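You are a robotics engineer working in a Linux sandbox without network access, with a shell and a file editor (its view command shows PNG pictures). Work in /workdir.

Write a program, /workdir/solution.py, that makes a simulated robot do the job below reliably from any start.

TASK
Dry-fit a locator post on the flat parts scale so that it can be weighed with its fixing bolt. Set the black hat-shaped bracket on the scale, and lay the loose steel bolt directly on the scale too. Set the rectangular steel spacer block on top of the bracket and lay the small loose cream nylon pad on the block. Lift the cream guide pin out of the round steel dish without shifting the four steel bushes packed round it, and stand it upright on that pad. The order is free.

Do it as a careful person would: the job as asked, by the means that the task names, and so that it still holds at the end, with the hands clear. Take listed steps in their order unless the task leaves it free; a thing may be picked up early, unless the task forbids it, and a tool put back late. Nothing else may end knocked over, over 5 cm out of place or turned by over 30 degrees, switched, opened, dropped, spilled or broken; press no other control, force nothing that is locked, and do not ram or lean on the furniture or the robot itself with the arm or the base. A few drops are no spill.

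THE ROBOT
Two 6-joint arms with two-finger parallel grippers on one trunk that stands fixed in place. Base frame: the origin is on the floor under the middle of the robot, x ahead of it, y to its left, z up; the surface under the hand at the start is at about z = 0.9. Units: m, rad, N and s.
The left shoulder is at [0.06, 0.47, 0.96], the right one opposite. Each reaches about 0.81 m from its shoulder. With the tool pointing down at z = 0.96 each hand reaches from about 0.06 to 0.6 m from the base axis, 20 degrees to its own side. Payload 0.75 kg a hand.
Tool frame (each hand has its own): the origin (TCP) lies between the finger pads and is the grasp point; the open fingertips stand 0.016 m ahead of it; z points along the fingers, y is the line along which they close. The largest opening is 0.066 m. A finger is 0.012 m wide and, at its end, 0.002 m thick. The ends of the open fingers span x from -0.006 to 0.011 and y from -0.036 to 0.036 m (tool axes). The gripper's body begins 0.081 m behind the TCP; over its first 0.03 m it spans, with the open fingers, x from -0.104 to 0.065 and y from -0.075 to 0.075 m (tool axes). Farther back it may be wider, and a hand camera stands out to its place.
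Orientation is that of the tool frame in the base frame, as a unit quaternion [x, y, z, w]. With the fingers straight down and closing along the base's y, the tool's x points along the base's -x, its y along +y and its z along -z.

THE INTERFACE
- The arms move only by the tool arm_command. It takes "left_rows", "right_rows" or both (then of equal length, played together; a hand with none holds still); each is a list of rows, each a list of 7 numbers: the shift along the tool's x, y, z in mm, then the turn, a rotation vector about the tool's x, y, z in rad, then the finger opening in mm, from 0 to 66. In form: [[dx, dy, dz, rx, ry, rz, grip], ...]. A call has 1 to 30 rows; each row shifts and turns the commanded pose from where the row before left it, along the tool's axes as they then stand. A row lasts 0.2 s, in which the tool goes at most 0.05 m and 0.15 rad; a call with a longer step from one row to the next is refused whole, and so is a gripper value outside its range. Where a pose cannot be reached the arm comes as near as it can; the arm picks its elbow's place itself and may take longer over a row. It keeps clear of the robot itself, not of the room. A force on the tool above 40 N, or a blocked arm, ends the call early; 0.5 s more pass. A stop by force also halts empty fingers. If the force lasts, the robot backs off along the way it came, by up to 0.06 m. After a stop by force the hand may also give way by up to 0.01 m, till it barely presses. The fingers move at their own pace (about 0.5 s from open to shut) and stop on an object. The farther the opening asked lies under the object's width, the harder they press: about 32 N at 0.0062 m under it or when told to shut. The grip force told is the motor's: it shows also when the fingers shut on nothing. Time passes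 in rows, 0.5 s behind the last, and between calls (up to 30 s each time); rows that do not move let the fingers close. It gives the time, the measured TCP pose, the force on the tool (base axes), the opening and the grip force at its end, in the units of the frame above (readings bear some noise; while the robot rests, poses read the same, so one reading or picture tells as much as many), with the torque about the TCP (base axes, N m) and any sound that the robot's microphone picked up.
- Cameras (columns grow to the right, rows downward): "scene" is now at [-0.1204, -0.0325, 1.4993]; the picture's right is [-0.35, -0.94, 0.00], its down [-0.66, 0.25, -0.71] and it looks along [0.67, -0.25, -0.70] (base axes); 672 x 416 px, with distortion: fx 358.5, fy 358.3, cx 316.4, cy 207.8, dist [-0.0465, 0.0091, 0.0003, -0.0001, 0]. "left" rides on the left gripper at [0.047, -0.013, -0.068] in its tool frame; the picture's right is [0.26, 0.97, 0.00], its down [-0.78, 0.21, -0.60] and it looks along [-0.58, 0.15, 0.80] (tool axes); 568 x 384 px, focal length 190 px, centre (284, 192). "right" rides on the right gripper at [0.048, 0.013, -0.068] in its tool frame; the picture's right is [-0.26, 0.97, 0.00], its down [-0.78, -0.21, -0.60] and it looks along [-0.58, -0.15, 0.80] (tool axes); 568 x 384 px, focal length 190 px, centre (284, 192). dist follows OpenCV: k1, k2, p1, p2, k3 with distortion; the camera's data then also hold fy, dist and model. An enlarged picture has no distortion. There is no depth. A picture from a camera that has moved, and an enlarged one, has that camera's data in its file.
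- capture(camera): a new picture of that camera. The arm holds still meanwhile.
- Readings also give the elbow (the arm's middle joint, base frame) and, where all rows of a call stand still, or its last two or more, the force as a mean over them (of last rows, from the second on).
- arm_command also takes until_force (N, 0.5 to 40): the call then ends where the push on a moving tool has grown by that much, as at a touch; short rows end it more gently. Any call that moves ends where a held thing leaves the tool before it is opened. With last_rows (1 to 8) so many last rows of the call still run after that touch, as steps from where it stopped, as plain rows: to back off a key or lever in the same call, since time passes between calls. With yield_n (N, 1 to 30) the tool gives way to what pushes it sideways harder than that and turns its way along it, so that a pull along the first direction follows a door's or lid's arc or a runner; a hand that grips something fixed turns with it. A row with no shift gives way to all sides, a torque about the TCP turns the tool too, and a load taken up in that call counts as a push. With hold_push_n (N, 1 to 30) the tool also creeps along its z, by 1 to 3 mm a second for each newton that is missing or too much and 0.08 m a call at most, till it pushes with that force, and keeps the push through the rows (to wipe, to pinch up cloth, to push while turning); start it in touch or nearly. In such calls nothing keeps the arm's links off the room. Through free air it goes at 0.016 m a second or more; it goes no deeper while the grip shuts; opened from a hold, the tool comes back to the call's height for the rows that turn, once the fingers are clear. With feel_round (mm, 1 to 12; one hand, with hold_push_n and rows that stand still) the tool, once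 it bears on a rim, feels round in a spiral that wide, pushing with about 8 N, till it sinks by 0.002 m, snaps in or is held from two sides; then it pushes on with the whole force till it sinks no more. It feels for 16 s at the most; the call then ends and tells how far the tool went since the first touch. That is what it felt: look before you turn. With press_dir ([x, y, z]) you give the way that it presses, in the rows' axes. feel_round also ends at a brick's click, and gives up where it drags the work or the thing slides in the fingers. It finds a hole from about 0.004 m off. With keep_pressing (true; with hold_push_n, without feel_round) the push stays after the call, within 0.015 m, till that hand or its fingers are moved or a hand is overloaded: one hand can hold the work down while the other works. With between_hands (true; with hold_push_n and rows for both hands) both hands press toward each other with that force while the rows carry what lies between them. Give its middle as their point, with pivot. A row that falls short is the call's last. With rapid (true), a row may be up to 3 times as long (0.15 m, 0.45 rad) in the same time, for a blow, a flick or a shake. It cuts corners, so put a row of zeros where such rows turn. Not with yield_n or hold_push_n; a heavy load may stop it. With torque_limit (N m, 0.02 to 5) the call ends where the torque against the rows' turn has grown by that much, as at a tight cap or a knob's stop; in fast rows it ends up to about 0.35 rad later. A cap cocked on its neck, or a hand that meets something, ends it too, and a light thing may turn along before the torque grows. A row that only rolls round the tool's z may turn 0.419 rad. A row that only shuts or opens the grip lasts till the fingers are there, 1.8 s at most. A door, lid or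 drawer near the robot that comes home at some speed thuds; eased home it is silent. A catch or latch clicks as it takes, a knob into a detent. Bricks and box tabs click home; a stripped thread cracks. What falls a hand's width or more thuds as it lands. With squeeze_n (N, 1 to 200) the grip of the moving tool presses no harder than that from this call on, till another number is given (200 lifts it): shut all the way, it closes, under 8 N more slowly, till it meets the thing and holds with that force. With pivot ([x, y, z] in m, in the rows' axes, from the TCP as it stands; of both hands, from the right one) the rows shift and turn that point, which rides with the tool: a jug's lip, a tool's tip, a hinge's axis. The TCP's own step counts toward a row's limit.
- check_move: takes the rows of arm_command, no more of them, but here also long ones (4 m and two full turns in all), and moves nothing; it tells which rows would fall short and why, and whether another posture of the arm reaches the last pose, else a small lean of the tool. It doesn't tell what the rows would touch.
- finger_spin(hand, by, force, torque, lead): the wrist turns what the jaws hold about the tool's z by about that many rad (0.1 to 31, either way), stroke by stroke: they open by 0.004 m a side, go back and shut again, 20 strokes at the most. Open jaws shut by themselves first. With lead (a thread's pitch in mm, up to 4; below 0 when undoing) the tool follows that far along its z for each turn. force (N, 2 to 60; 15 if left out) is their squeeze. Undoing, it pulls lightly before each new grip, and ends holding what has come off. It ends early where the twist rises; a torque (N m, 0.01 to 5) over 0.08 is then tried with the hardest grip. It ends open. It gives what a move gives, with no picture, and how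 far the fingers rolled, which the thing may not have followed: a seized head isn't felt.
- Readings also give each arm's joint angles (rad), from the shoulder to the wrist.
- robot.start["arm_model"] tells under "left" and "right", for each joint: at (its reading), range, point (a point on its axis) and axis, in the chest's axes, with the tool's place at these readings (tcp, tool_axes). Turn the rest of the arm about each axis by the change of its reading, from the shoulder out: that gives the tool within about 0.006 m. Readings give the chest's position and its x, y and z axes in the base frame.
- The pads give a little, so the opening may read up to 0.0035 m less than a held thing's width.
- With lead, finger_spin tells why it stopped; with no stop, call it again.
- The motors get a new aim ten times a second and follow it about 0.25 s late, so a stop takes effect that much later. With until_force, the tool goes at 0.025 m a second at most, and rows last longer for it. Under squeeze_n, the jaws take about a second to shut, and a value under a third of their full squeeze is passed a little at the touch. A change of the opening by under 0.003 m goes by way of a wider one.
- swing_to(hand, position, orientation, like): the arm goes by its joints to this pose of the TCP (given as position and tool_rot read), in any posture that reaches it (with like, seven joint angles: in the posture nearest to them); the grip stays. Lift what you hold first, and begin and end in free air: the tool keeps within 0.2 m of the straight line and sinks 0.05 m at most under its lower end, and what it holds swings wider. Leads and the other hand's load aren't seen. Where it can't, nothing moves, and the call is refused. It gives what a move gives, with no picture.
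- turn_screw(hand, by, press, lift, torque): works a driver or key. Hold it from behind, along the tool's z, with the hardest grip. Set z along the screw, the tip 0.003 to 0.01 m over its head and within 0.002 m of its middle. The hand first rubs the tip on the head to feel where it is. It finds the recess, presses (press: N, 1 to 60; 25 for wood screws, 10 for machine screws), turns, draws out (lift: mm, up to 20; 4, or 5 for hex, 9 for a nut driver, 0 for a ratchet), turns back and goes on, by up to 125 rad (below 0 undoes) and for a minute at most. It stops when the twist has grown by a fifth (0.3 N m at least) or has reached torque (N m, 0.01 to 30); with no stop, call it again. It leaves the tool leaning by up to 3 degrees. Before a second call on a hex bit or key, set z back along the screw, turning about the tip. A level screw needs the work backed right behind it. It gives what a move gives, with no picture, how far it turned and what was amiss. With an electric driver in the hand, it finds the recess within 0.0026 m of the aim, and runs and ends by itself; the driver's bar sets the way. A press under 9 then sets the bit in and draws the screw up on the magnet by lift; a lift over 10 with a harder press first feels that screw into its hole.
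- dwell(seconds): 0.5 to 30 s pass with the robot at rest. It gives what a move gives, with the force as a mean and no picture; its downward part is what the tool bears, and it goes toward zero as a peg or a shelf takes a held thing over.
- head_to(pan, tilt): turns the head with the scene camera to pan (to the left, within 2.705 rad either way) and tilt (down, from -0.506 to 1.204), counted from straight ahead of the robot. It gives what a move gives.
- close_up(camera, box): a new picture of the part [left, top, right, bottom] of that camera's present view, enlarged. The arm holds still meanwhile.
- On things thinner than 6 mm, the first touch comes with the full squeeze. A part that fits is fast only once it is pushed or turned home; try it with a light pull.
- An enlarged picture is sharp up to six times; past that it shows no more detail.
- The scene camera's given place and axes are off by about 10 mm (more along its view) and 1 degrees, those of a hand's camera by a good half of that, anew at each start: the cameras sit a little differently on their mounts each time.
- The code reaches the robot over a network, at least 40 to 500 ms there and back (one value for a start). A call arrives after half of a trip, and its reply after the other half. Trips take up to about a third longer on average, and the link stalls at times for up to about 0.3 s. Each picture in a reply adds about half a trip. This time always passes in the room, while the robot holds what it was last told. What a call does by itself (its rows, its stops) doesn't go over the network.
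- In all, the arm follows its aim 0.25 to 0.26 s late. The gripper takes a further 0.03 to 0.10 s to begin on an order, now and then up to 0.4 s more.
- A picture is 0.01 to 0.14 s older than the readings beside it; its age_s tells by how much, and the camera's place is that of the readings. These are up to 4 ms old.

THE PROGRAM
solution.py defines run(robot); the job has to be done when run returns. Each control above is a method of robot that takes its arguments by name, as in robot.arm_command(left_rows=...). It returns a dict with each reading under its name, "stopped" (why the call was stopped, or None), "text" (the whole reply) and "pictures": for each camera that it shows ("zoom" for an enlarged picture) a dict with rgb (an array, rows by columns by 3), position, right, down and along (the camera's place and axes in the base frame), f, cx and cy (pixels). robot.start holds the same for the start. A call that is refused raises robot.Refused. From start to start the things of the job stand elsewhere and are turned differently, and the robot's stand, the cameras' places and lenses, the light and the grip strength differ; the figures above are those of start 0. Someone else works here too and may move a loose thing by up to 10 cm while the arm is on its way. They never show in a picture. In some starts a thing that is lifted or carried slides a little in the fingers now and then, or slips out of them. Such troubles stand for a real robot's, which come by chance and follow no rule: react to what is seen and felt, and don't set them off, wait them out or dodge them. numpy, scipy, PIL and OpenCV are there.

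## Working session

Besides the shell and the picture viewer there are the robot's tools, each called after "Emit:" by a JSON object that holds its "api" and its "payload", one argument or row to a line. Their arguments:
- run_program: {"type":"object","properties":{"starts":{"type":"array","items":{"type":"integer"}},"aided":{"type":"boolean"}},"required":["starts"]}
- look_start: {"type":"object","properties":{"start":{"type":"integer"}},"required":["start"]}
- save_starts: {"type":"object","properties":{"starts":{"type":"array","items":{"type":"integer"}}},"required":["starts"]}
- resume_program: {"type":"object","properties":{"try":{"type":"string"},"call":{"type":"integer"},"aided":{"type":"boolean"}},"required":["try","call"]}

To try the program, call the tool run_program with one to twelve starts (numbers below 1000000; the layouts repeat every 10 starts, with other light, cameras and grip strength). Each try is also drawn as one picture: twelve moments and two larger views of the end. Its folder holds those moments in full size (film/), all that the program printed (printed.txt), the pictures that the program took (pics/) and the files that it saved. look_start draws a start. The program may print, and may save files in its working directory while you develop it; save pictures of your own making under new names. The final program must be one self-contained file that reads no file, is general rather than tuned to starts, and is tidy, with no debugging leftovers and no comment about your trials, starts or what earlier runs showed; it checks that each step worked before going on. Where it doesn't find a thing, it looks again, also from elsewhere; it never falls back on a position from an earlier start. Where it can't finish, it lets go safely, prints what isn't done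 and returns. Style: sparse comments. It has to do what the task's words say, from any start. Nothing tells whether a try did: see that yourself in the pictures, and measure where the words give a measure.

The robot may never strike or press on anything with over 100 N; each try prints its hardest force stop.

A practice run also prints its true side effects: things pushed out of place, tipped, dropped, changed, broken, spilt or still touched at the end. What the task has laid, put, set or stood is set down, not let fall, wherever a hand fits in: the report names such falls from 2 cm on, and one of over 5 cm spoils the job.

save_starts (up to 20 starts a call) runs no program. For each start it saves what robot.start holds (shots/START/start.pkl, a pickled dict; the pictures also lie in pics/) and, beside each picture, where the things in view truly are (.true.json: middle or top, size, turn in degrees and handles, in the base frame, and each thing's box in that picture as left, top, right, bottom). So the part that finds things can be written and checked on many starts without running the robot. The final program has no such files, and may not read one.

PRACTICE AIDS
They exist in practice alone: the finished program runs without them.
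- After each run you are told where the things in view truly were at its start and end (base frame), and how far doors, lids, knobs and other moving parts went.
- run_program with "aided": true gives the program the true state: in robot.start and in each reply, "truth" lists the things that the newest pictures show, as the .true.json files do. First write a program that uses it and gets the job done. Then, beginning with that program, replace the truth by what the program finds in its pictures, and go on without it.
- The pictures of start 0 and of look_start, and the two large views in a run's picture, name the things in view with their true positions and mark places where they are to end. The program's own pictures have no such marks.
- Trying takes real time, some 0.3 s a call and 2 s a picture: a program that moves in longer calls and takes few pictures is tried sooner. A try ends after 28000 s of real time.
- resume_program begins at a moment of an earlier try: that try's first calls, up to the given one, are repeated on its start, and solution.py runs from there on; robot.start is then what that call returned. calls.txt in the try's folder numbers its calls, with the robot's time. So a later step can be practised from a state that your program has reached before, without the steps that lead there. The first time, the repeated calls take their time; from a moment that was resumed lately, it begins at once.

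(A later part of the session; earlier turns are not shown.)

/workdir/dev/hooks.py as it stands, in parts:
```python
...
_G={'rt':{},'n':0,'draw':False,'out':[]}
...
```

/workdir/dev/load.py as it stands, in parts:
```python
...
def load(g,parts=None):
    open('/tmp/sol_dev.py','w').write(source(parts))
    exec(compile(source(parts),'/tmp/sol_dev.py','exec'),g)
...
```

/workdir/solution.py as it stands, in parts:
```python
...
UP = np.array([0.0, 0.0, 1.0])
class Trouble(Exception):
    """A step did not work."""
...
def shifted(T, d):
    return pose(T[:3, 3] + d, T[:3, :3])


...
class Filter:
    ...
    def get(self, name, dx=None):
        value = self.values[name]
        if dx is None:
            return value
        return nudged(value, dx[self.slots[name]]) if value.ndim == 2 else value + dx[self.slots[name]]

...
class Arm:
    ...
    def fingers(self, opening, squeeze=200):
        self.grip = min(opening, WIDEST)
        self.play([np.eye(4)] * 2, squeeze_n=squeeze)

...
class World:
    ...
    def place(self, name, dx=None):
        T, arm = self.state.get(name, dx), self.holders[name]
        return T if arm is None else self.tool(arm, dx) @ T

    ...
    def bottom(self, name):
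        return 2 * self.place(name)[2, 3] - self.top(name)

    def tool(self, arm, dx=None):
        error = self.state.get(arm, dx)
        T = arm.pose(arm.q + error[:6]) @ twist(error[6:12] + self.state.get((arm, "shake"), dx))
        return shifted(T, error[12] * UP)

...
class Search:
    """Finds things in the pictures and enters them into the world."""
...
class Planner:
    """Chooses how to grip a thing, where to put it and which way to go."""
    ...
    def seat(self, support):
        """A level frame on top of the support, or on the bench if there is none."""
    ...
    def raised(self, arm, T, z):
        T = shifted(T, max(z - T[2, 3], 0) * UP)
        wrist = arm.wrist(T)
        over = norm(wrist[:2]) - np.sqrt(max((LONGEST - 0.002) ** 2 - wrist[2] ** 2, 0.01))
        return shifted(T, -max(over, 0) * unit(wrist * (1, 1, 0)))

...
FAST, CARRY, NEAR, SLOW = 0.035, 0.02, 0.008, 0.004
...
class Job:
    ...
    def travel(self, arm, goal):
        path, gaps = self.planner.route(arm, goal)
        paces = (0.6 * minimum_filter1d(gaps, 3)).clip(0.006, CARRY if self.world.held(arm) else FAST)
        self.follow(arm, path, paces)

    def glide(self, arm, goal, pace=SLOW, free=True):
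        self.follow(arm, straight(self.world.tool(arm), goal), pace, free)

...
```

```bash
cd /workdir && for p in "21 30" "22 86" "27 31"; do set -- $p; echo "== $1"; grep -B7 -A7 "^\[$2\] TROUBLE" runs/013_start$1/trace.txt | cut -c1-180 | grep -v "see head  post"; done; grep "plan bracket" runs/013_start27/trace.txt;  sed -n '/31\] TROUBLE/,/plan bracket/p' runs/013_start27/trace.txt | cut -c1-60 | tail -32 | tr '\n' ';' | sed 's/see head//g'
```

```text
== 21
[24] see right  post 0.85 bracket 0.93 | tool moved [ 0.  -0.2  0.1][-0.1  0.  -0. ]
[25] fingers (0.0,) 0.0432 33.2
[26] drive right 40mm miss [ 0.3  0.3 -1.7] q [-0.7  3.6  0.2  1.4 -3.1 -0.2] F [ 6.   5.5 -2.5]
[27] see right  bracket 0.93 inhand[ 2.3 -0.1  3.4][ 0.1 -1.1 -0.2] | tool moved [-0. -0.  0.][ 0.  0. -0.]
[27] plan bracket right cost 0.2 (0.0) w 0.0432 [ 460.3 -281.1  963.9] pitch 32 yaw -33 -> [461.8 -16.9 947.6] pitch 31 yaw 90
[29] drive right 267mm miss [-0.5 -1.9  1.3] q [-1.7 -6.8  7.1 -0.9  2.  -4.2] F [ 3.1  3.3 -0.4]
[30] see right  scale 0.87 dish 0.71 pin 0.82 bracket 0.91 inhand[1.8 0.1 6.7][-0.3 -1.8  0.3] | tool moved [ 0.9 -0.4 -0.2][-0.   0.1 -0.2]
[30] TROUBLE the bracket has shifted
[30] plan bracket right cost 0.3 (0.0) w 0.0432 [462.1 -19.7 970.9] pitch 30 yaw 90 -> [451.5 -18.7 954.6] pitch 29 yaw -270
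[31] drive right 12mm miss [ 0.7 -1.1 -1.9] q [ 0.3 -2.5  9.4 -7.  -8.9  1.4] F [-0.3  1.  -3.4]
[32] see right  scale 0.92 dish 0.71 pin 0.83 bracket 0.91 inhand[-0.  -0.   0.4][-0.1 -0.1  0.1] | tool moved [-0.  -0.3  0.4][-0.1  0.  -0. ]
[33] drive right 14mm miss [ 1.3 -0.2  3.6] q [ -1.5   2.2 -16.   -3.7  12.8   2.3] F [-10.9 -10.8  -7.2]
[34] see right  scale 0.94 dish 0.73 pin 0.83 bracket 0.91 inhand[-0.  -0.  -0.1][-0.2 -0.1  0.1] | tool moved [ 0.1 -0.1 -0.1][-0.1 -0.  -0. ]
[35] drive right 5mm miss [0.3 0.9 0.6] q [ 0.4  1.6 -4.   1.3 -0.5  1.4] F [ 2.7  3.6 -1.5]
[36] drive right 9mm miss [0.4 0.4 1. ] q [-0.8 -1.2  0.4  3.5 -3.  -1.2] F [-6.4 -6.2 -4.3]
== 22
[81] plan pad right cost 0.0 (0.0) w 0.046 [ 530.5 -272.8  919.2] pitch 22 yaw 21 -> [380.5 -46.7 975.3] pitch 22 yaw -1
[82] drive right 275mm miss [-0.4 -0.2 -1. ] q [-1.9 -0.8  4.2  5.2 -3.5  0.3] F [ 2.3 -1.  -2.7]
[83] fingers (0.066,) 0.066 0.1
[84] see right  post 0.94 scale 1.00 pad 0.94 | tool moved [ 0.4 -0.4 -0.8][-0.1  0.2  0.1]
[85] drive right 53mm miss [-0.7  0.1 -0.5] q [ 0.   1.2 -1.6  3.1  5.3 -2.9] F [-1.4 -1.3 -2.3]
[86] see right  post 0.85 pad 0.02 | tool moved [-0.1  0.1 -0.2][0.1 0.  0. ]
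[86] see right  post 0.86 pad 0.85 | tool moved [ 0.1  0.1 -0.3][0.  0.1 0. ]
[86] TROUBLE the pad has shifted
[86] plan pad right cost 0.0 (0.0) w 0.046 [ 591.5 -239.9  919.2] pitch 22 yaw 22 -> [380.6 -46.5 975.3] pitch 22 yaw -1
[87] drive right 82mm miss [ 0.3 -0.5 -0.8] q [-0.2  1.   0.8 -2.4 -0.9  1.7] F [ 2.2  0.7 -1.1]
[88] fingers (0.066,) 0.066 0.0
[89] see right  post 0.85 pad 0.95 | tool moved [-0.2  0.   0.5][-0.2  0.1 -0.1]
[90] drive right 56mm miss [-0.1  0.8 -0. ] q [ 0.5  1.9 -3.7  3.1  3.2  1.2] F [-2.2 -1.8 -2.3]
[91] see right  post 0.95 pad 0.95 | tool moved [-0.1 -0.2 -0.7][-0.1  0.1 -0.1]
[92] drive right 23mm miss [ 1.3 -0.   0.5] q [ 1.2  0.5 -0.8 -8.4 -5.1  1.2] F [ 5.8  2.6 -0.2]
== 27
[27] drive right 243mm miss [ 1.4 -0.8 -2. ] q [-1.9  5.4 -1.4 -0.7 -2.9  1. ] F [-6.5 -0.9 -4.2]
[28] fingers (np.float64(0.066),) 0.066 0.0
[29] see right  post 0.87 scale 0.71 dish 0.64 pin 0.69 bracket 0.92 pad 0.96 block 0.72 bolt 0.87 | tool moved [ 2.9 -0.  -2.1][-0.2 -0.1 -0.1]
[30] drive right 52mm miss [ 0.1 -0.3 -1.7] q [-0.1  3.6  0.3 -1.6 -1.  -3.3] F [10.5  1.   2.1]
[31] see right  post 0.88 scale 0.84 dish 0.67 pin 0.65 bracket 0.01 block 0.70 bolt 0.85 | tool moved [-0.1  0.1 -0.1][ 0.  -0.1  0.1]
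[31] see right  post 0.88 scale 0.84 dish 0.67 pin 0.65 bracket 0.05 block 0.70 bolt 0.85 | tool moved [-0.1  0.1 -0.1][ 0.  -0.1  0.1]
[31] see right  post 0.88 scale 0.84 dish 0.67 pin 0.65 bracket 0.03 block 0.70 bolt 0.85 | tool moved [-0.1  0.1 -0.1][ 0.  -0.1  0.1]
[31] TROUBLE the bracket is not where it was
[33] drive right 399mm miss [ 0.1 -0.9 -0.8] q [ -6.5   5.2  -0.6   1.1   5.1 -10.7] F [-1.5 -2.2  4.1]
[34] see head  dish 0.97 pin 0.89
[37] see head  bolt 0.83
[38] see head  scale 0.98 dish 0.96 pin 0.92
[39] see head  scale 0.92 dish 0.92 pin 0.86 pad 0.86 block 0.78
[22] plan bracket right cost 0.2 (0.1) w 0.044 [ 476.1 -329.6  925.9] pitch 22 yaw -264 -> [426.1 -43.2 944.1] pitch 22 yaw 0
[43] plan bracket right cost 0.1 (0.1) w 0.044 [ 554.  -360.   925.9] pitch 22 yaw -266 -> [424.5 -40.4 943.8] pitch 22 yaw 0
[54] plan bracket right cost 0.1 (0.0) w 0.0432 [ 552.6 -359.4  964.3] pitch 22 yaw -266 -> [423.9 -39.8 943.9] pitch 23 yaw -0
[31] TROUBLE the bracket is not where it was;[33] drive right 399mm miss [ 0.1 -0.9 -0.8] q [ -6.5   5.2 ;[34]   dish 0.97 pin 0.89;[35]   post 0.71 scale 0.81 pad 0.92 block 0.73;[36]   post 0.67 scale 0.88 pad 0.90 block 0.74;[37]   bolt 0.83;[38]   scale 0.98 dish 0.96 pin 0.92;[39]   scale 0.92 dish 0.92 pin 0.86 pad 0.86 block ;[42]   post 0.85 scale 0.90 dish 0.88 pin 0.82 pad 0;[42]   scale 0.91 dish 0.91 pin 0.85 pad 0.85 block ;[42]   post 0.86 scale 0.91 pad 0.84 block 0.76 bolt;[42]   bracket 0.83;[43]   bracket 0.85;[43] plan bracket right cost 0.1 (0.1) w 0.044 [ 554.  -360.;
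```

```bash
cd /workdir && cat > dev/faults.py <<'E'


# ======== DEV FAULTS (aided runs only): chosen by layout
_BX={.371:0,.47:1,.453:2,.551:3,.545:4,.556:5,.485:6,.469:7,.5:8,.534:9}
_F={'n':collections.Counter()}
def _layout():
    if 'lay' not in _F:
        t=[t for t in _G['log'].start['truth'] if t['name']=='black hat bracket'][0]['centre']
        _F['lay']=_BX[min(_BX,key=lambda x:abs(x-t[0]))]
    return _F['lay']
def _once(k,n=1):
    _F['n'][k]+=1; return _F['n'][k]<=n
_find=Search.find
def _f_find(self,name,views):
    if _layout()==0 and name in('bolt','pad','pin') and views[0].arm is None: return
    _find(self,name,views)
Search.find=_f_find
_trf=Planner.transfer
def _f_tr(self,name,support,doubt):
    if _layout()==2 and name in('block','pin') and _once('aside'+name): support=None
    return _trf(self,name,support,doubt)
Planner.transfer=_f_tr
_put=Job.put
_DROP={3:('pin',.45),4:('pin',.8),5:('pin',.12),7:('block',.9),8:('pad',.9),9:('pin',.0),6:('bracket',.8)}
def _f_put(self,name,support):
    w=self.world; arm=w.holders[name]
    if _layout()==2 and name=='bolt' and _once('letgo',2): raise Trouble('injected')
    n,share=_DROP.get(_layout(),(None,0))
    if name==n and _once('drop'):
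        T=w.tool(arm); d=self.planner.seat(support)[:3,3]-w.place(name)[:3,3]
        z=max(.012,self.planner.seat(support)[2,3]+.016-w.bottom(name))
        self.glide(arm,shifted(T,z*UP),NEAR)
        if share: self.travel(arm,self.planner.raised(arm,shifted(T,share*d*(1,1,0)+z*UP),0))
        arm.fingers(arm.opening+.012); arm.fingers(.066); arm.grip=0.0; arm.aim=None
        raise Trouble('injected drop')
    return _put(self,name,support)
Job.put=_f_put
E
cat > dev/build.sh <<'E'
#!/bin/bash
cd /workdir
case "$1" in final) cat src/*.py;; faults) cat src/*.py dev/hooks.py dev/faults.py;; *) cat src/*.py dev/hooks.py;; esac > solution.py
python3 -m py_compile solution.py && wc -l solution.py
E
dev/build.sh faults; python3 - <<'E'
import pickle
l=pickle.load(open('/workdir/runs/012_start9/log.pkl','rb'))
print([ (t['name'],t['centre']) for t in l[0][2]['truth']][:3])
import glob,json
for s in range(10):
    tr=json.load(open(glob.glob(f'/workdir/shots/{s}/pics/*scene*.true.json')[0])); tr=tr if isinstance(tr,list) else tr['things']
    print(s,[t['centre'] for t in tr if t['name']=='black hat bracket'])
E
```

```text
1781 solution.pyTraceback (most recent call last):
  File "<stdin>", line 3, in <module>
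KeyError: 'centre'
```

```bash
cd /workdir && python3 - <<'E'
import pickle
l=pickle.load(open('/workdir/runs/012_start9/log.pkl','rb'))
print([ t for t in l[0][2]['truth'] if 'bracket' in t['name']])
import glob,json
for s in range(10):
    tr=json.load(open(glob.glob(f'/workdir/shots/{s}/pics/*scene*.true.json')[0])); tr=tr if isinstance(tr,list) else tr['things']
    print(s,[t['centre'] for t in tr if t['name']=='black hat bracket'])
E
```

```text
[{'name': 'black hat bracket', 'centre': [0.534, -0.399, 0.911], 'size': [0.09, 0.044, 0.022], 'yaw': 88.0, 'tilt': 0, 'foot_top_z': [0.9, 0.922]}]
0 [[0.371, -0.284, 0.911]]
1 [[0.47, -0.282, 0.911]]
2 [[0.453, -0.41, 0.911]]
3 [[0.551, -0.357, 0.911]]
4 [[0.545, -0.284, 0.911]]
5 [[0.556, -0.382, 0.911]]
6 [[0.485, -0.346, 0.911]]
7 [[0.469, -0.323, 0.911]]
8 [[0.5, -0.203, 0.911]]
9 [[0.534, -0.399, 0.911]]
```

Emit:
{"api": "run_program", "payload": {
  "starts": [30,32,33,34,35,37,38,39],
  "aided": true
}}

```text
start 30: the program ran to its end; ended at 713 s after 357 calls; force stops 0; side effects: none; picture: runs/014_start30/film.png
truly, at the start (base frame, m): black hat bracket middle [0.371, -0.284, 0.911], turned 108.0 degrees; parts scale pan top [0.44, -0.05, 0.918], turned 90.0 degrees; bolt middle [0.34, -0.407, 0.909], turned 107.0 degrees; low steel spacer block middle [0.484, -0.18, 0.908], turned 117.0 degrees; spare nylon rest pad middle [0.584, -0.251, 0.907], turned -162.0 degrees; nylon guide pin middle [0.468, 0.15, 0.969], turned 90.0 degrees; steel spacer bush middle [0.468, 0.188, 0.929], turned 90.0 degrees; steel spacer bush middle [0.468, 0.112, 0.929], turned 90.0 degrees; steel spacer bush middle [0.43, 0.15, 0.929], turned 90.0 degrees; steel spacer bush middle [0.506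, 0.15, 0.929], turned 90.0 degrees; measuring jug middle [0.44, -0.58, 0.972], turned 120.0 degrees; parts scale middle [0.458, -0.05, 0.909], turned 90.0 degrees; steel parts dish middle [0.468, 0.15, 0.921], turned 90.0 degrees
truly, at the end (base frame, m): black hat bracket middle [0.42, -0.058, 0.929], turned 90.0 degrees; parts scale pan top [0.44, -0.05, 0.918], turned 90.0 degrees; bolt middle [0.321, -0.505, 0.909], turned 107.0 degrees; low steel spacer block middle [0.419, -0.057, 0.948], turned 178.0 degrees; spare nylon rest pad middle [0.419, -0.059, 0.963], turned -92.0 degrees; nylon guide pin middle [0.418, -0.057, 1.025], turned 118.0 degrees; steel spacer bush middle [0.468, 0.188, 0.929], turned 90.0 degrees; steel spacer bush middle [0.468, 0.112, 0.929], turned 90.0 degrees; steel spacer bush middle [0.43, 0.15, 0.929], turned 90.0 degrees; steel spacer bush middle [0.506, 0.15, 0.929], turned 90.0 degrees; measuring jug middle [0.44, -0.58, 0.972], turned 120.0 degrees; lid middle [0.46, -0.85, 1.16], turned 110.0 degrees
truly, parts that move: parts scale tare button slides from 0 (shut) to 2 (open) mm: -0 at the start, -0 to -0 on the way, -0 at the end
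the bolt is not where it was
the bolt is not where it was
no grip brings the bolt to its place
the bolt is not where it was
the bolt is not where it was
the bolt is not where it was
the bolt is not where it was
no grip brings the bolt to its place
not done: the bolt is not on the scale
calls 358 real 1215 {'head_to': 61, 'capture': 87, 'close_up': 142, 'arm_command': 528} ['[53] TROUBLE the bolt is not where it was', '[89] TROUBLE the bolt is not where it was', '[114] TROUBLE no grip brings the bolt to its place', '[140] TROUBLE the bolt is not where it was', '[168] TROUBLE the bolt is not where it was', '[197] TROUBLE the bolt is not where it was', '[225] TROUBLE the bolt is not where it was', '[249] TROUBLE no grip brings the bolt to its place']

start 32: the program ran to its end; ended at 458 s after 210 calls; force stops 0; side effects: none; picture: runs/014_start32/film.png
truly, at the start (base frame, m): black hat bracket middle [0.453, -0.41, 0.911], turned -179.0 degrees; parts scale pan top [0.384, -0.05, 0.918], turned 90.0 degrees; bolt middle [0.312, -0.256, 0.909], turned -89.0 degrees; low steel spacer block middle [0.396, -0.21, 0.908], turned -120.0 degrees; spare nylon rest pad middle [0.534, -0.285, 0.907], turned 110.0 degrees; nylon guide pin middle [0.412, 0.15, 0.969], turned 90.0 degrees; steel spacer bush middle [0.412, 0.188, 0.929], turned 90.0 degrees; steel spacer bush middle [0.412, 0.112, 0.929], turned 90.0 degrees; steel spacer bush middle [0.374, 0.15, 0.929], turned 90.0 degrees; steel spacer bush middle [0.45, 0.15, 0.929], turned 90.0 degrees; measuring jug middle [0.44, -0.58, 0.972], turned 120.0 degrees; steel parts dish middle [0.412, 0.15, 0.921], turned 90.0 degrees; parts scale middle [0.402, -0.05, 0.909], turned 90.0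 degrees
truly, at the end (base frame, m): black hat bracket middle [0.384, -0.042, 0.929], turned -1.0 degrees; parts scale pan top [0.384, -0.05, 0.918], turned 90.0 degrees; bolt middle [0.364, -0.099, 0.927], turned 179.0 degrees; low steel spacer block middle [0.386, -0.038, 0.948], turned -92.0 degrees; spare nylon rest pad middle [0.387, -0.037, 0.963], turned 178.0 degrees; nylon guide pin middle [0.385, -0.04, 1.025], turned 117.0 degrees; steel spacer bush middle [0.412, 0.188, 0.929], turned 90.0 degrees; steel spacer bush middle [0.412, 0.112, 0.929], turned 90.0 degrees; steel spacer bush middle [0.374, 0.15, 0.929], turned 90.0 degrees; steel spacer bush middle [0.45, 0.15, 0.929], turned 90.0 degrees; measuring jug middle [0.44, -0.58, 0.972], turned 120.0 degrees; lid middle [0.46, -0.85, 1.16], turned 110.0 degrees; steel parts dish middle [0.412, 0.15, 0.921], turned 90.0 degrees
truly, parts that move: parts scale tare button slides from 0 (shut) to 2 (open) mm: -0 at the start, -0 to -0 on the way, -0 at the end
injected
injected
calls 211 real 689 {'capture': 77, 'close_up': 32, 'arm_command': 448} ['[51] TROUBLE injected', '[52] TROUBLE injected', "[53] TROUBLE the right arm stopped: stopped in row 14 (right hand): the force on the tool changed by as much as was asked; the commanded pose now lies on the row's line, as far along as the tool got"]

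start 33: the program ran to its end; ended at 494 s after 199 calls; force stops 0; side effects: guide pin tipped; rest pad tipped; picture: runs/014_start33/film.png
truly, at the start (base frame, m): black hat bracket middle [0.551, -0.357, 0.911], turned -1.0 degrees; parts scale pan top [0.492, -0.115, 0.918], turned 90.0 degrees; bolt middle [0.346, -0.339, 0.909], turned -104.0 degrees; low steel spacer block middle [0.49, -0.253, 0.908], turned 166.0 degrees; spare nylon rest pad middle [0.611, -0.266, 0.907], turned 167.0 degrees; nylon guide pin middle [0.52, 0.085, 0.969], turned 90.0 degrees; steel spacer bush middle [0.52, 0.123, 0.929], turned 90.0 degrees; steel spacer bush middle [0.52, 0.047, 0.929], turned 90.0 degrees; steel spacer bush middle [0.482, 0.085, 0.929], turned 90.0 degrees; measuring jug middle [0.44, -0.53, 0.972], turned 120.0 degrees; parts scale middle [0.51, -0.115, 0.909], turned 90.0 degrees
truly, at the end (base frame, m): black hat bracket middle [0.452, -0.096, 0.929], turned 90.0 degrees; parts scale pan top [0.492, -0.115, 0.918], turned 90.0 degrees; bolt middle [0.521, -0.145, 0.927], turned -91.0 degrees; low steel spacer block middle [0.453, -0.097, 0.948], turned 89.0 degrees; spare nylon rest pad middle [0.456, -0.14, 0.944], turned 179.0 degrees; nylon guide pin middle [0.356, 0.011, 0.917], turned 153.0 degrees; steel spacer bush middle [0.52, 0.123, 0.929], turned 90.0 degrees; steel spacer bush middle [0.52, 0.047, 0.929], turned 90.0 degrees; steel spacer bush middle [0.482, 0.085, 0.929], turned 90.0 degrees; steel spacer bush middle [0.558, 0.085, 0.929], turned 90.0 degrees; measuring jug middle [0.44, -0.53, 0.972], turned 120.0 degrees; lid middle [0.46, -0.8, 1.16], turned 110.0 degrees; deionised water jug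 middle [0.46, -0.8, 1.034], turned 110.0 degrees
truly, parts that move: parts scale tare button slides from 0 (shut) to 2 (open) mm: -0 at the start, -0 to -0 on the way, -0 at the end
injected drop
the pad is not where it was
the pad is not where it was
the pad is not where it was
the pad has shifted
the pad is not where it was
the pad has shifted
the pad has shifted
not done: the pad is not on the block
not done: the pin is not on the pad
calls 200 real 808 {'capture': 60, 'close_up': 109, 'arm_command': 401} ['[120] TROUBLE injected drop', '[141] TROUBLE the pad is not where it was', '[153] TROUBLE the pad is not where it was', '[165] TROUBLE the pad is not where it was', '[175] TROUBLE the pad has shifted', '[180] TROUBLE the pad is not where it was', '[190] TROUBLE the pad has shifted', '[193] TROUBLE the pad has shifted']

start 34: the program ran to its end; ended at 688 s after 302 calls; force stops 6, the hardest at 46 N; side effects: guide pin tipped; guide pin was dropped, not set down; picture: runs/014_start34/film.png
truly, at the start (base frame, m): black hat bracket middle [0.545, -0.284, 0.911], turned -129.0 degrees; parts scale pan top [0.421, -0.05, 0.918], turned 90.0 degrees; bolt middle [0.315, -0.381, 0.909], turned 112.0 degrees; low steel spacer block middle [0.396, -0.254, 0.908], turned -86.0 degrees; spare nylon rest pad middle [0.546, -0.185, 0.907], turned -179.0 degrees; nylon guide pin middle [0.449, 0.15, 0.969], turned 90.0 degrees; steel spacer bush middle [0.449, 0.188, 0.929], turned 90.0 degrees; steel spacer bush middle [0.449, 0.112, 0.929], turned 90.0 degrees; steel spacer bush middle [0.411, 0.15, 0.929], turned 90.0 degrees; steel spacer bush middle [0.487, 0.15, 0.929], turned 90.0 degrees; parts scale middle [0.439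, -0.05, 0.909], turned 90.0 degrees; measuring jug middle [0.44, -0.58, 0.972], turned 120.0 degrees; steel parts dish middle [0.449, 0.15, 0.921], turned 90.0 degrees; parts scale tare button middle [0.525, 0.005, 0.919], slid to -0.0 (shut 0.0, open 0.002)
truly, at the end (base frame, m): black hat bracket middle [0.421, -0.039, 0.929], turned 178.0 degrees; parts scale pan top [0.421, -0.05, 0.918], turned 90.0 degrees; bolt middle [0.401, -0.1, 0.927], turned 178.0 degrees; low steel spacer block middle [0.424, -0.033, 0.948], turned -1.0 degrees; spare nylon rest pad middle [0.424, -0.03, 0.963], turned 89.0 degrees; nylon guide pin middle [0.482, 0.032, 0.947], turned -160.0 degrees; steel spacer bush middle [0.449, 0.188, 0.929], turned 90.0 degrees; steel spacer bush middle [0.449, 0.112, 0.929], turned 90.0 degrees; steel spacer bush middle [0.411, 0.15, 0.929], turned 90.0 degrees; steel spacer bush middle [0.487, 0.15, 0.929], turned 90.0 degrees; measuring jug middle [0.44, -0.58, 0.972], turned 120.0 degrees; lid middle [0.46, -0.85, 1.16], turned 110.0 degrees; steel parts dish middle [0.449, 0.15, 0.921], turned 90.0 degrees
truly, parts that move: parts scale tare button slides from 0 (shut) to 2 (open) mm: -0 at the start, -0 to -0 on the way, -0 at the end
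he commanded pose is now the measured one
not done: the pin is not on the pad
calls 303 real 1088 {'swing_to': 11, 'capture': 62, 'close_up': 202, 'arm_command': 521} ['[87] TROUBLE the right arm stopped: stopped in row 17 (right hand): the held thing left the tool; the commanded pose is now the measured one', '[145] TROUBLE injected drop', '[166] TROUBLE the pin has shifted', '[179] TROUBLE the right arm did not get where it was sent', '[180] TROUBLE the right arm stopped: stopped in row 3 (right hand): the force on the tool passed its limit at 43 N (the readings are from after the stop); the commanded pose is now the measured one', '[183] TROUBLE the right arm stopped: stopped in row 13 (right hand): the force on the tool passed its limit at 43 N (the readings are from after the stop); the commanded pose is now the measured one', "[184] TROUBLE the right arm stopped: stopped in row 10 (right hand): the force on the tool changed by as much as was asked; the commanded pose now lies on the row's line, as far along as the tool got", '[203] TROUBLE the pin is not where it was', '[227] TROUBLE the pin has shifted', '[240] TROUBLE the right arm did not get where it was sent', '[241] TROUBLE the right arm stopped: stopped in row 4 (right hand): the force on the tool passed its limit at 43 N (the readings are from after the stop); the commanded pose is now the measured one', '[244] TROUBLE the right arm stopped: stopped in row 16 (right hand): the force on the tool passed its limit at 46 N (the readings are from after the stop); the commanded pose is now the measured one', "[245] TROUBLE the right arm stopped: stopped in row 10 (right hand): the force on the tool changed by as much as was asked; the commanded pose now lies on the row's line, as far along as the tool got", '[268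] TROUBLE the pin has shifted', '[280] TROUBLE the right arm did not get where it was sent', '[281] TROUBLE the right arm stopped: stopped in row 4 (right hand): the force on the tool passed its limit at 45 N (the readings are from after the stop); the commanded pose is now the measured one', '[284] TROUBLE the right arm stopped: stopped in row 16 (right hand): the force on the tool passed its limit at 46 N (the readings are from after the stop); the commanded pose is now the measured one', "[285] TROUBLE the right arm stopped: stopped in row 10 (right hand): the force on the tool changed by as much as was asked; the commanded pose now lies on the row's line, as far along as the tool got"]

start 35: the program ran to its end; ended at 358 s after 166 calls; force stops 0; side effects: none; picture: runs/014_start35/film.png
truly, at the start (base frame, m): black hat bracket middle [0.556, -0.382, 0.911], turned 134.0 degrees; parts scale pan top [0.492, -0.099, 0.918], turned 90.0 degrees; bolt middle [0.386, -0.403, 0.909], turned 66.0 degrees; low steel spacer block middle [0.479, -0.289, 0.908], turned 83.0 degrees; spare nylon rest pad middle [0.565, -0.279, 0.907], turned 130.0 degrees; nylon guide pin middle [0.52, 0.101, 0.969], turned 90.0 degrees; steel spacer bush middle [0.52, 0.139, 0.929], turned 90.0 degrees; steel spacer bush middle [0.52, 0.063, 0.929], turned 90.0 degrees; steel spacer bush middle [0.482, 0.101, 0.929], turned 90.0 degrees; steel spacer bush middle [0.558, 0.101, 0.929], turned 90.0 degrees; measuring jug middle [0.44, -0.58, 0.972], turned 120.0 degrees; parts scale middle [0.51, -0.099, 0.909], turned 90.0 degrees
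truly, at the end (base frame, m): black hat bracket middle [0.482, -0.069, 0.929], turned -179.0 degrees; parts scale pan top [0.492, -0.099, 0.918], turned 90.0 degrees; bolt middle [0.471, -0.149, 0.927], turned -2.0 degrees; low steel spacer block middle [0.484, -0.065, 0.948], turned -180.0 degrees; spare nylon rest pad middle [0.484, -0.065, 0.963], turned 90.0 degrees; nylon guide pin middle [0.484, -0.065, 1.025], turned -61.0 degrees; steel spacer bush middle [0.52, 0.139, 0.929], turned 90.0 degrees; steel spacer bush middle [0.52, 0.063, 0.929], turned 90.0 degrees; steel spacer bush middle [0.482, 0.101, 0.929], turned 90.0 degrees; steel spacer bush middle [0.558, 0.101, 0.929], turned 90.0 degrees; measuring jug middle [0.44, -0.58, 0.972], turned 120.0 degrees; lid middle [0.46, -0.85, 1.16], turned 110.0 degrees
truly, parts that move: parts scale tare button slides from 0 (shut) to 2 (open) mm: -0 at the start, -0 to -0 on the way, -0 at the end
injected drop
the pin has shifted
calls 167 real 583 {'capture': 55, 'close_up': 47, 'arm_command': 350} ['[121] TROUBLE injected drop', '[138] TROUBLE the pin has shifted']

start 37: the program ran to its end; ended at 341 s after 160 calls; force stops 0; side effects: none; picture: runs/014_start37/film.png
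truly, at the start (base frame, m): black hat bracket middle [0.469, -0.323, 0.911], turned 96.0 degrees; parts scale pan top [0.423, -0.05, 0.918], turned 90.0 degrees; bolt middle [0.372, -0.365, 0.909], turned -147.0 degrees; low steel spacer block middle [0.534, -0.209, 0.908], turned 10.0 degrees; spare nylon rest pad middle [0.617, -0.204, 0.907], turned 133.0 degrees; nylon guide pin middle [0.451, 0.15, 0.969], turned 90.0 degrees; steel spacer bush middle [0.451, 0.188, 0.929], turned 90.0 degrees; steel spacer bush middle [0.451, 0.112, 0.929], turned 90.0 degrees; steel spacer bush middle [0.413, 0.15, 0.929], turned 90.0 degrees; steel spacer bush middle [0.489, 0.15, 0.929], turned 90.0 degrees; parts scale middle [0.441, -0.05, 0.909], turned 90.0 degrees; steel parts dish middle [0.451, 0.15, 0.921], turned 90.0 degrees; measuring jug middle [0.44, -0.58, 0.972], turned 120.0 degrees
truly, at the end (base frame, m): black hat bracket middle [0.424, -0.06, 0.929], turned 0.0 degrees; parts scale pan top [0.423, -0.05, 0.918], turned 90.0 degrees; bolt middle [0.396, -0.001, 0.927], turned -2.0 degrees; low steel spacer block middle [0.426, -0.06, 0.948], turned 0.0 degrees; spare nylon rest pad middle [0.425, -0.062, 0.963], turned 89.0 degrees; nylon guide pin middle [0.422, -0.06, 1.025], turned 102.0 degrees; steel spacer bush middle [0.451, 0.188, 0.929], turned 90.0 degrees; steel spacer bush middle [0.451, 0.112, 0.929], turned 90.0 degrees; steel spacer bush middle [0.413, 0.15, 0.929], turned 90.0 degrees; steel spacer bush middle [0.489, 0.15, 0.929], turned 90.0 degrees; measuring jug middle [0.44, -0.58, 0.972], turned 120.0 degrees; lid middle [0.46, -0.85, 1.16], turned 110.0 degrees
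truly, parts that move: parts scale tare button slides from 0 (shut) to 2 (open) mm: -0 at the start, -0 to -0 on the way, -0 at the end
injected drop
calls 161 real 564 {'capture': 51, 'close_up': 52, 'arm_command': 329} ['[73] TROUBLE injected drop']

start 38: the program ran to its end; ended at 379 s after 163 calls; force stops 0; side effects: none; picture: runs/014_start38/film.png
truly, at the start (base frame, m): black hat bracket middle [0.5, -0.203, 0.911], turned 107.0 degrees; parts scale pan top [0.455, -0.05, 0.918], turned 90.0 degrees; bolt middle [0.317, -0.327, 0.909], turned 26.0 degrees; low steel spacer block middle [0.45, -0.344, 0.908], turned -16.0 degrees; spare nylon rest pad middle [0.631, -0.252, 0.907], turned -20.0 degrees; nylon guide pin middle [0.483, 0.15, 0.969], turned 90.0 degrees; steel spacer bush middle [0.483, 0.188, 0.929], turned 90.0 degrees; steel spacer bush middle [0.483, 0.112, 0.929], turned 90.0 degrees; steel spacer bush middle [0.445, 0.15, 0.929], turned 90.0 degrees; steel spacer bush middle [0.521, 0.15, 0.929], turned 90.0 degrees; parts scale middle [0.473, -0.05, 0.909], turned 90.0 degrees; steel parts dish middle [0.483, 0.15, 0.921], turned 90.0 degrees; parts scale tare button middle [0.559, 0.005, 0.919], slid to -0.0 (shut 0.0, open 0.002)
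truly, at the end (base frame, m): black hat bracket middle [0.435, -0.049, 0.929], turned 90.0 degrees; parts scale pan top [0.455, -0.05, 0.918], turned 90.0 degrees; bolt middle [0.506, -0.081, 0.927], turned 90.0 degrees; low steel spacer block middle [0.436, -0.047, 0.948], turned 1.0 degrees; spare nylon rest pad middle [0.436, -0.047, 0.963], turned -1.0 degrees; nylon guide pin middle [0.438, -0.048, 1.025], turned 45.0 degrees; steel spacer bush middle [0.483, 0.188, 0.929], turned 90.0 degrees; steel spacer bush middle [0.483, 0.112, 0.929], turned 90.0 degrees; steel spacer bush middle [0.445, 0.15, 0.929], turned 90.0 degrees; steel spacer bush middle [0.521, 0.15, 0.929], turned 90.0 degrees; measuring jug middle [0.44, -0.58, 0.972], turned 120.0 degrees; lid middle [0.46, -0.85, 1.16], turned 110.0 degrees
truly, parts that move: parts scale tare button slides from 0 (shut) to 2 (open) mm: -0 at the start, -0 to -0 on the way, -0 at the end
the block has shifted
injected drop
calls 164 real 618 {'swing_to': 5, 'capture': 65, 'close_up': 59, 'arm_command': 354} ['[61] TROUBLE the block has shifted', '[96] TROUBLE injected drop']

start 39: the program ran to its end; ended at 524 s after 223 calls; force stops 0; side effects: none; picture: runs/014_start39/film.png
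truly, at the start (base frame, m): black hat bracket middle [0.534, -0.399, 0.911], turned 88.0 degrees; parts scale pan top [0.437, -0.05, 0.918], turned 90.0 degrees; bolt middle [0.306, -0.385, 0.909], turned -138.0 degrees; low steel spacer block middle [0.338, -0.261, 0.908], turned -89.0 degrees; spare nylon rest pad middle [0.547, -0.24, 0.907], turned -169.0 degrees; nylon guide pin middle [0.465, 0.15, 0.969], turned 90.0 degrees; steel spacer bush middle [0.465, 0.188, 0.929], turned 90.0 degrees; steel spacer bush middle [0.465, 0.112, 0.929], turned 90.0 degrees; steel spacer bush middle [0.427, 0.15, 0.929], turned 90.0 degrees; steel spacer bush middle [0.503, 0.15, 0.929], turned 90.0 degrees; measuring jug middle [0.44, -0.58, 0.972], turned 120.0 degrees; steel parts dish middle [0.465, 0.15, 0.921], turned 90.0 degrees; lid middle [0.46, -0.85, 1.16], turned 110.0 degrees; parts scale middle [0.455, -0.05, 0.909], turned 90.0 degrees; deionised water jug middle [0.46, -0.85, 1.034], turned 110.0 degrees
truly, at the end (base frame, m): black hat bracket middle [0.44, -0.068, 0.929], turned 180.0 degrees; parts scale pan top [0.437, -0.05, 0.918], turned 90.0 degrees; bolt middle [0.406, -0.001, 0.927], turned -2.0 degrees; low steel spacer block middle [0.441, -0.066, 0.948], turned -1.0 degrees; spare nylon rest pad middle [0.442, -0.065, 0.963], turned 179.0 degrees; nylon guide pin middle [0.441, -0.069, 1.025], turned 103.0 degrees; steel spacer bush middle [0.465, 0.188, 0.929], turned 90.0 degrees; steel spacer bush middle [0.465, 0.112, 0.929], turned 90.0 degrees; steel spacer bush middle [0.427, 0.15, 0.929], turned 90.0 degrees; steel spacer bush middle [0.503, 0.15, 0.929], turned 90.0 degrees; measuring jug middle [0.44, -0.58, 0.972], turned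 120.0 degrees; lid middle [0.46, -0.85, 1.16], turned 110.0 degrees
truly, parts that move: parts scale tare button slides from 0 (shut) to 2 (open) mm: -0 at the start, -0 to -0 on the way, -0 at the end
the bracket is not where it was
injected drop
calls 224 real 781 {'capture': 89, 'close_up': 41, 'arm_command': 518} ['[78] TROUBLE the bracket is not where it was', '[181] TROUBLE injected drop']
```

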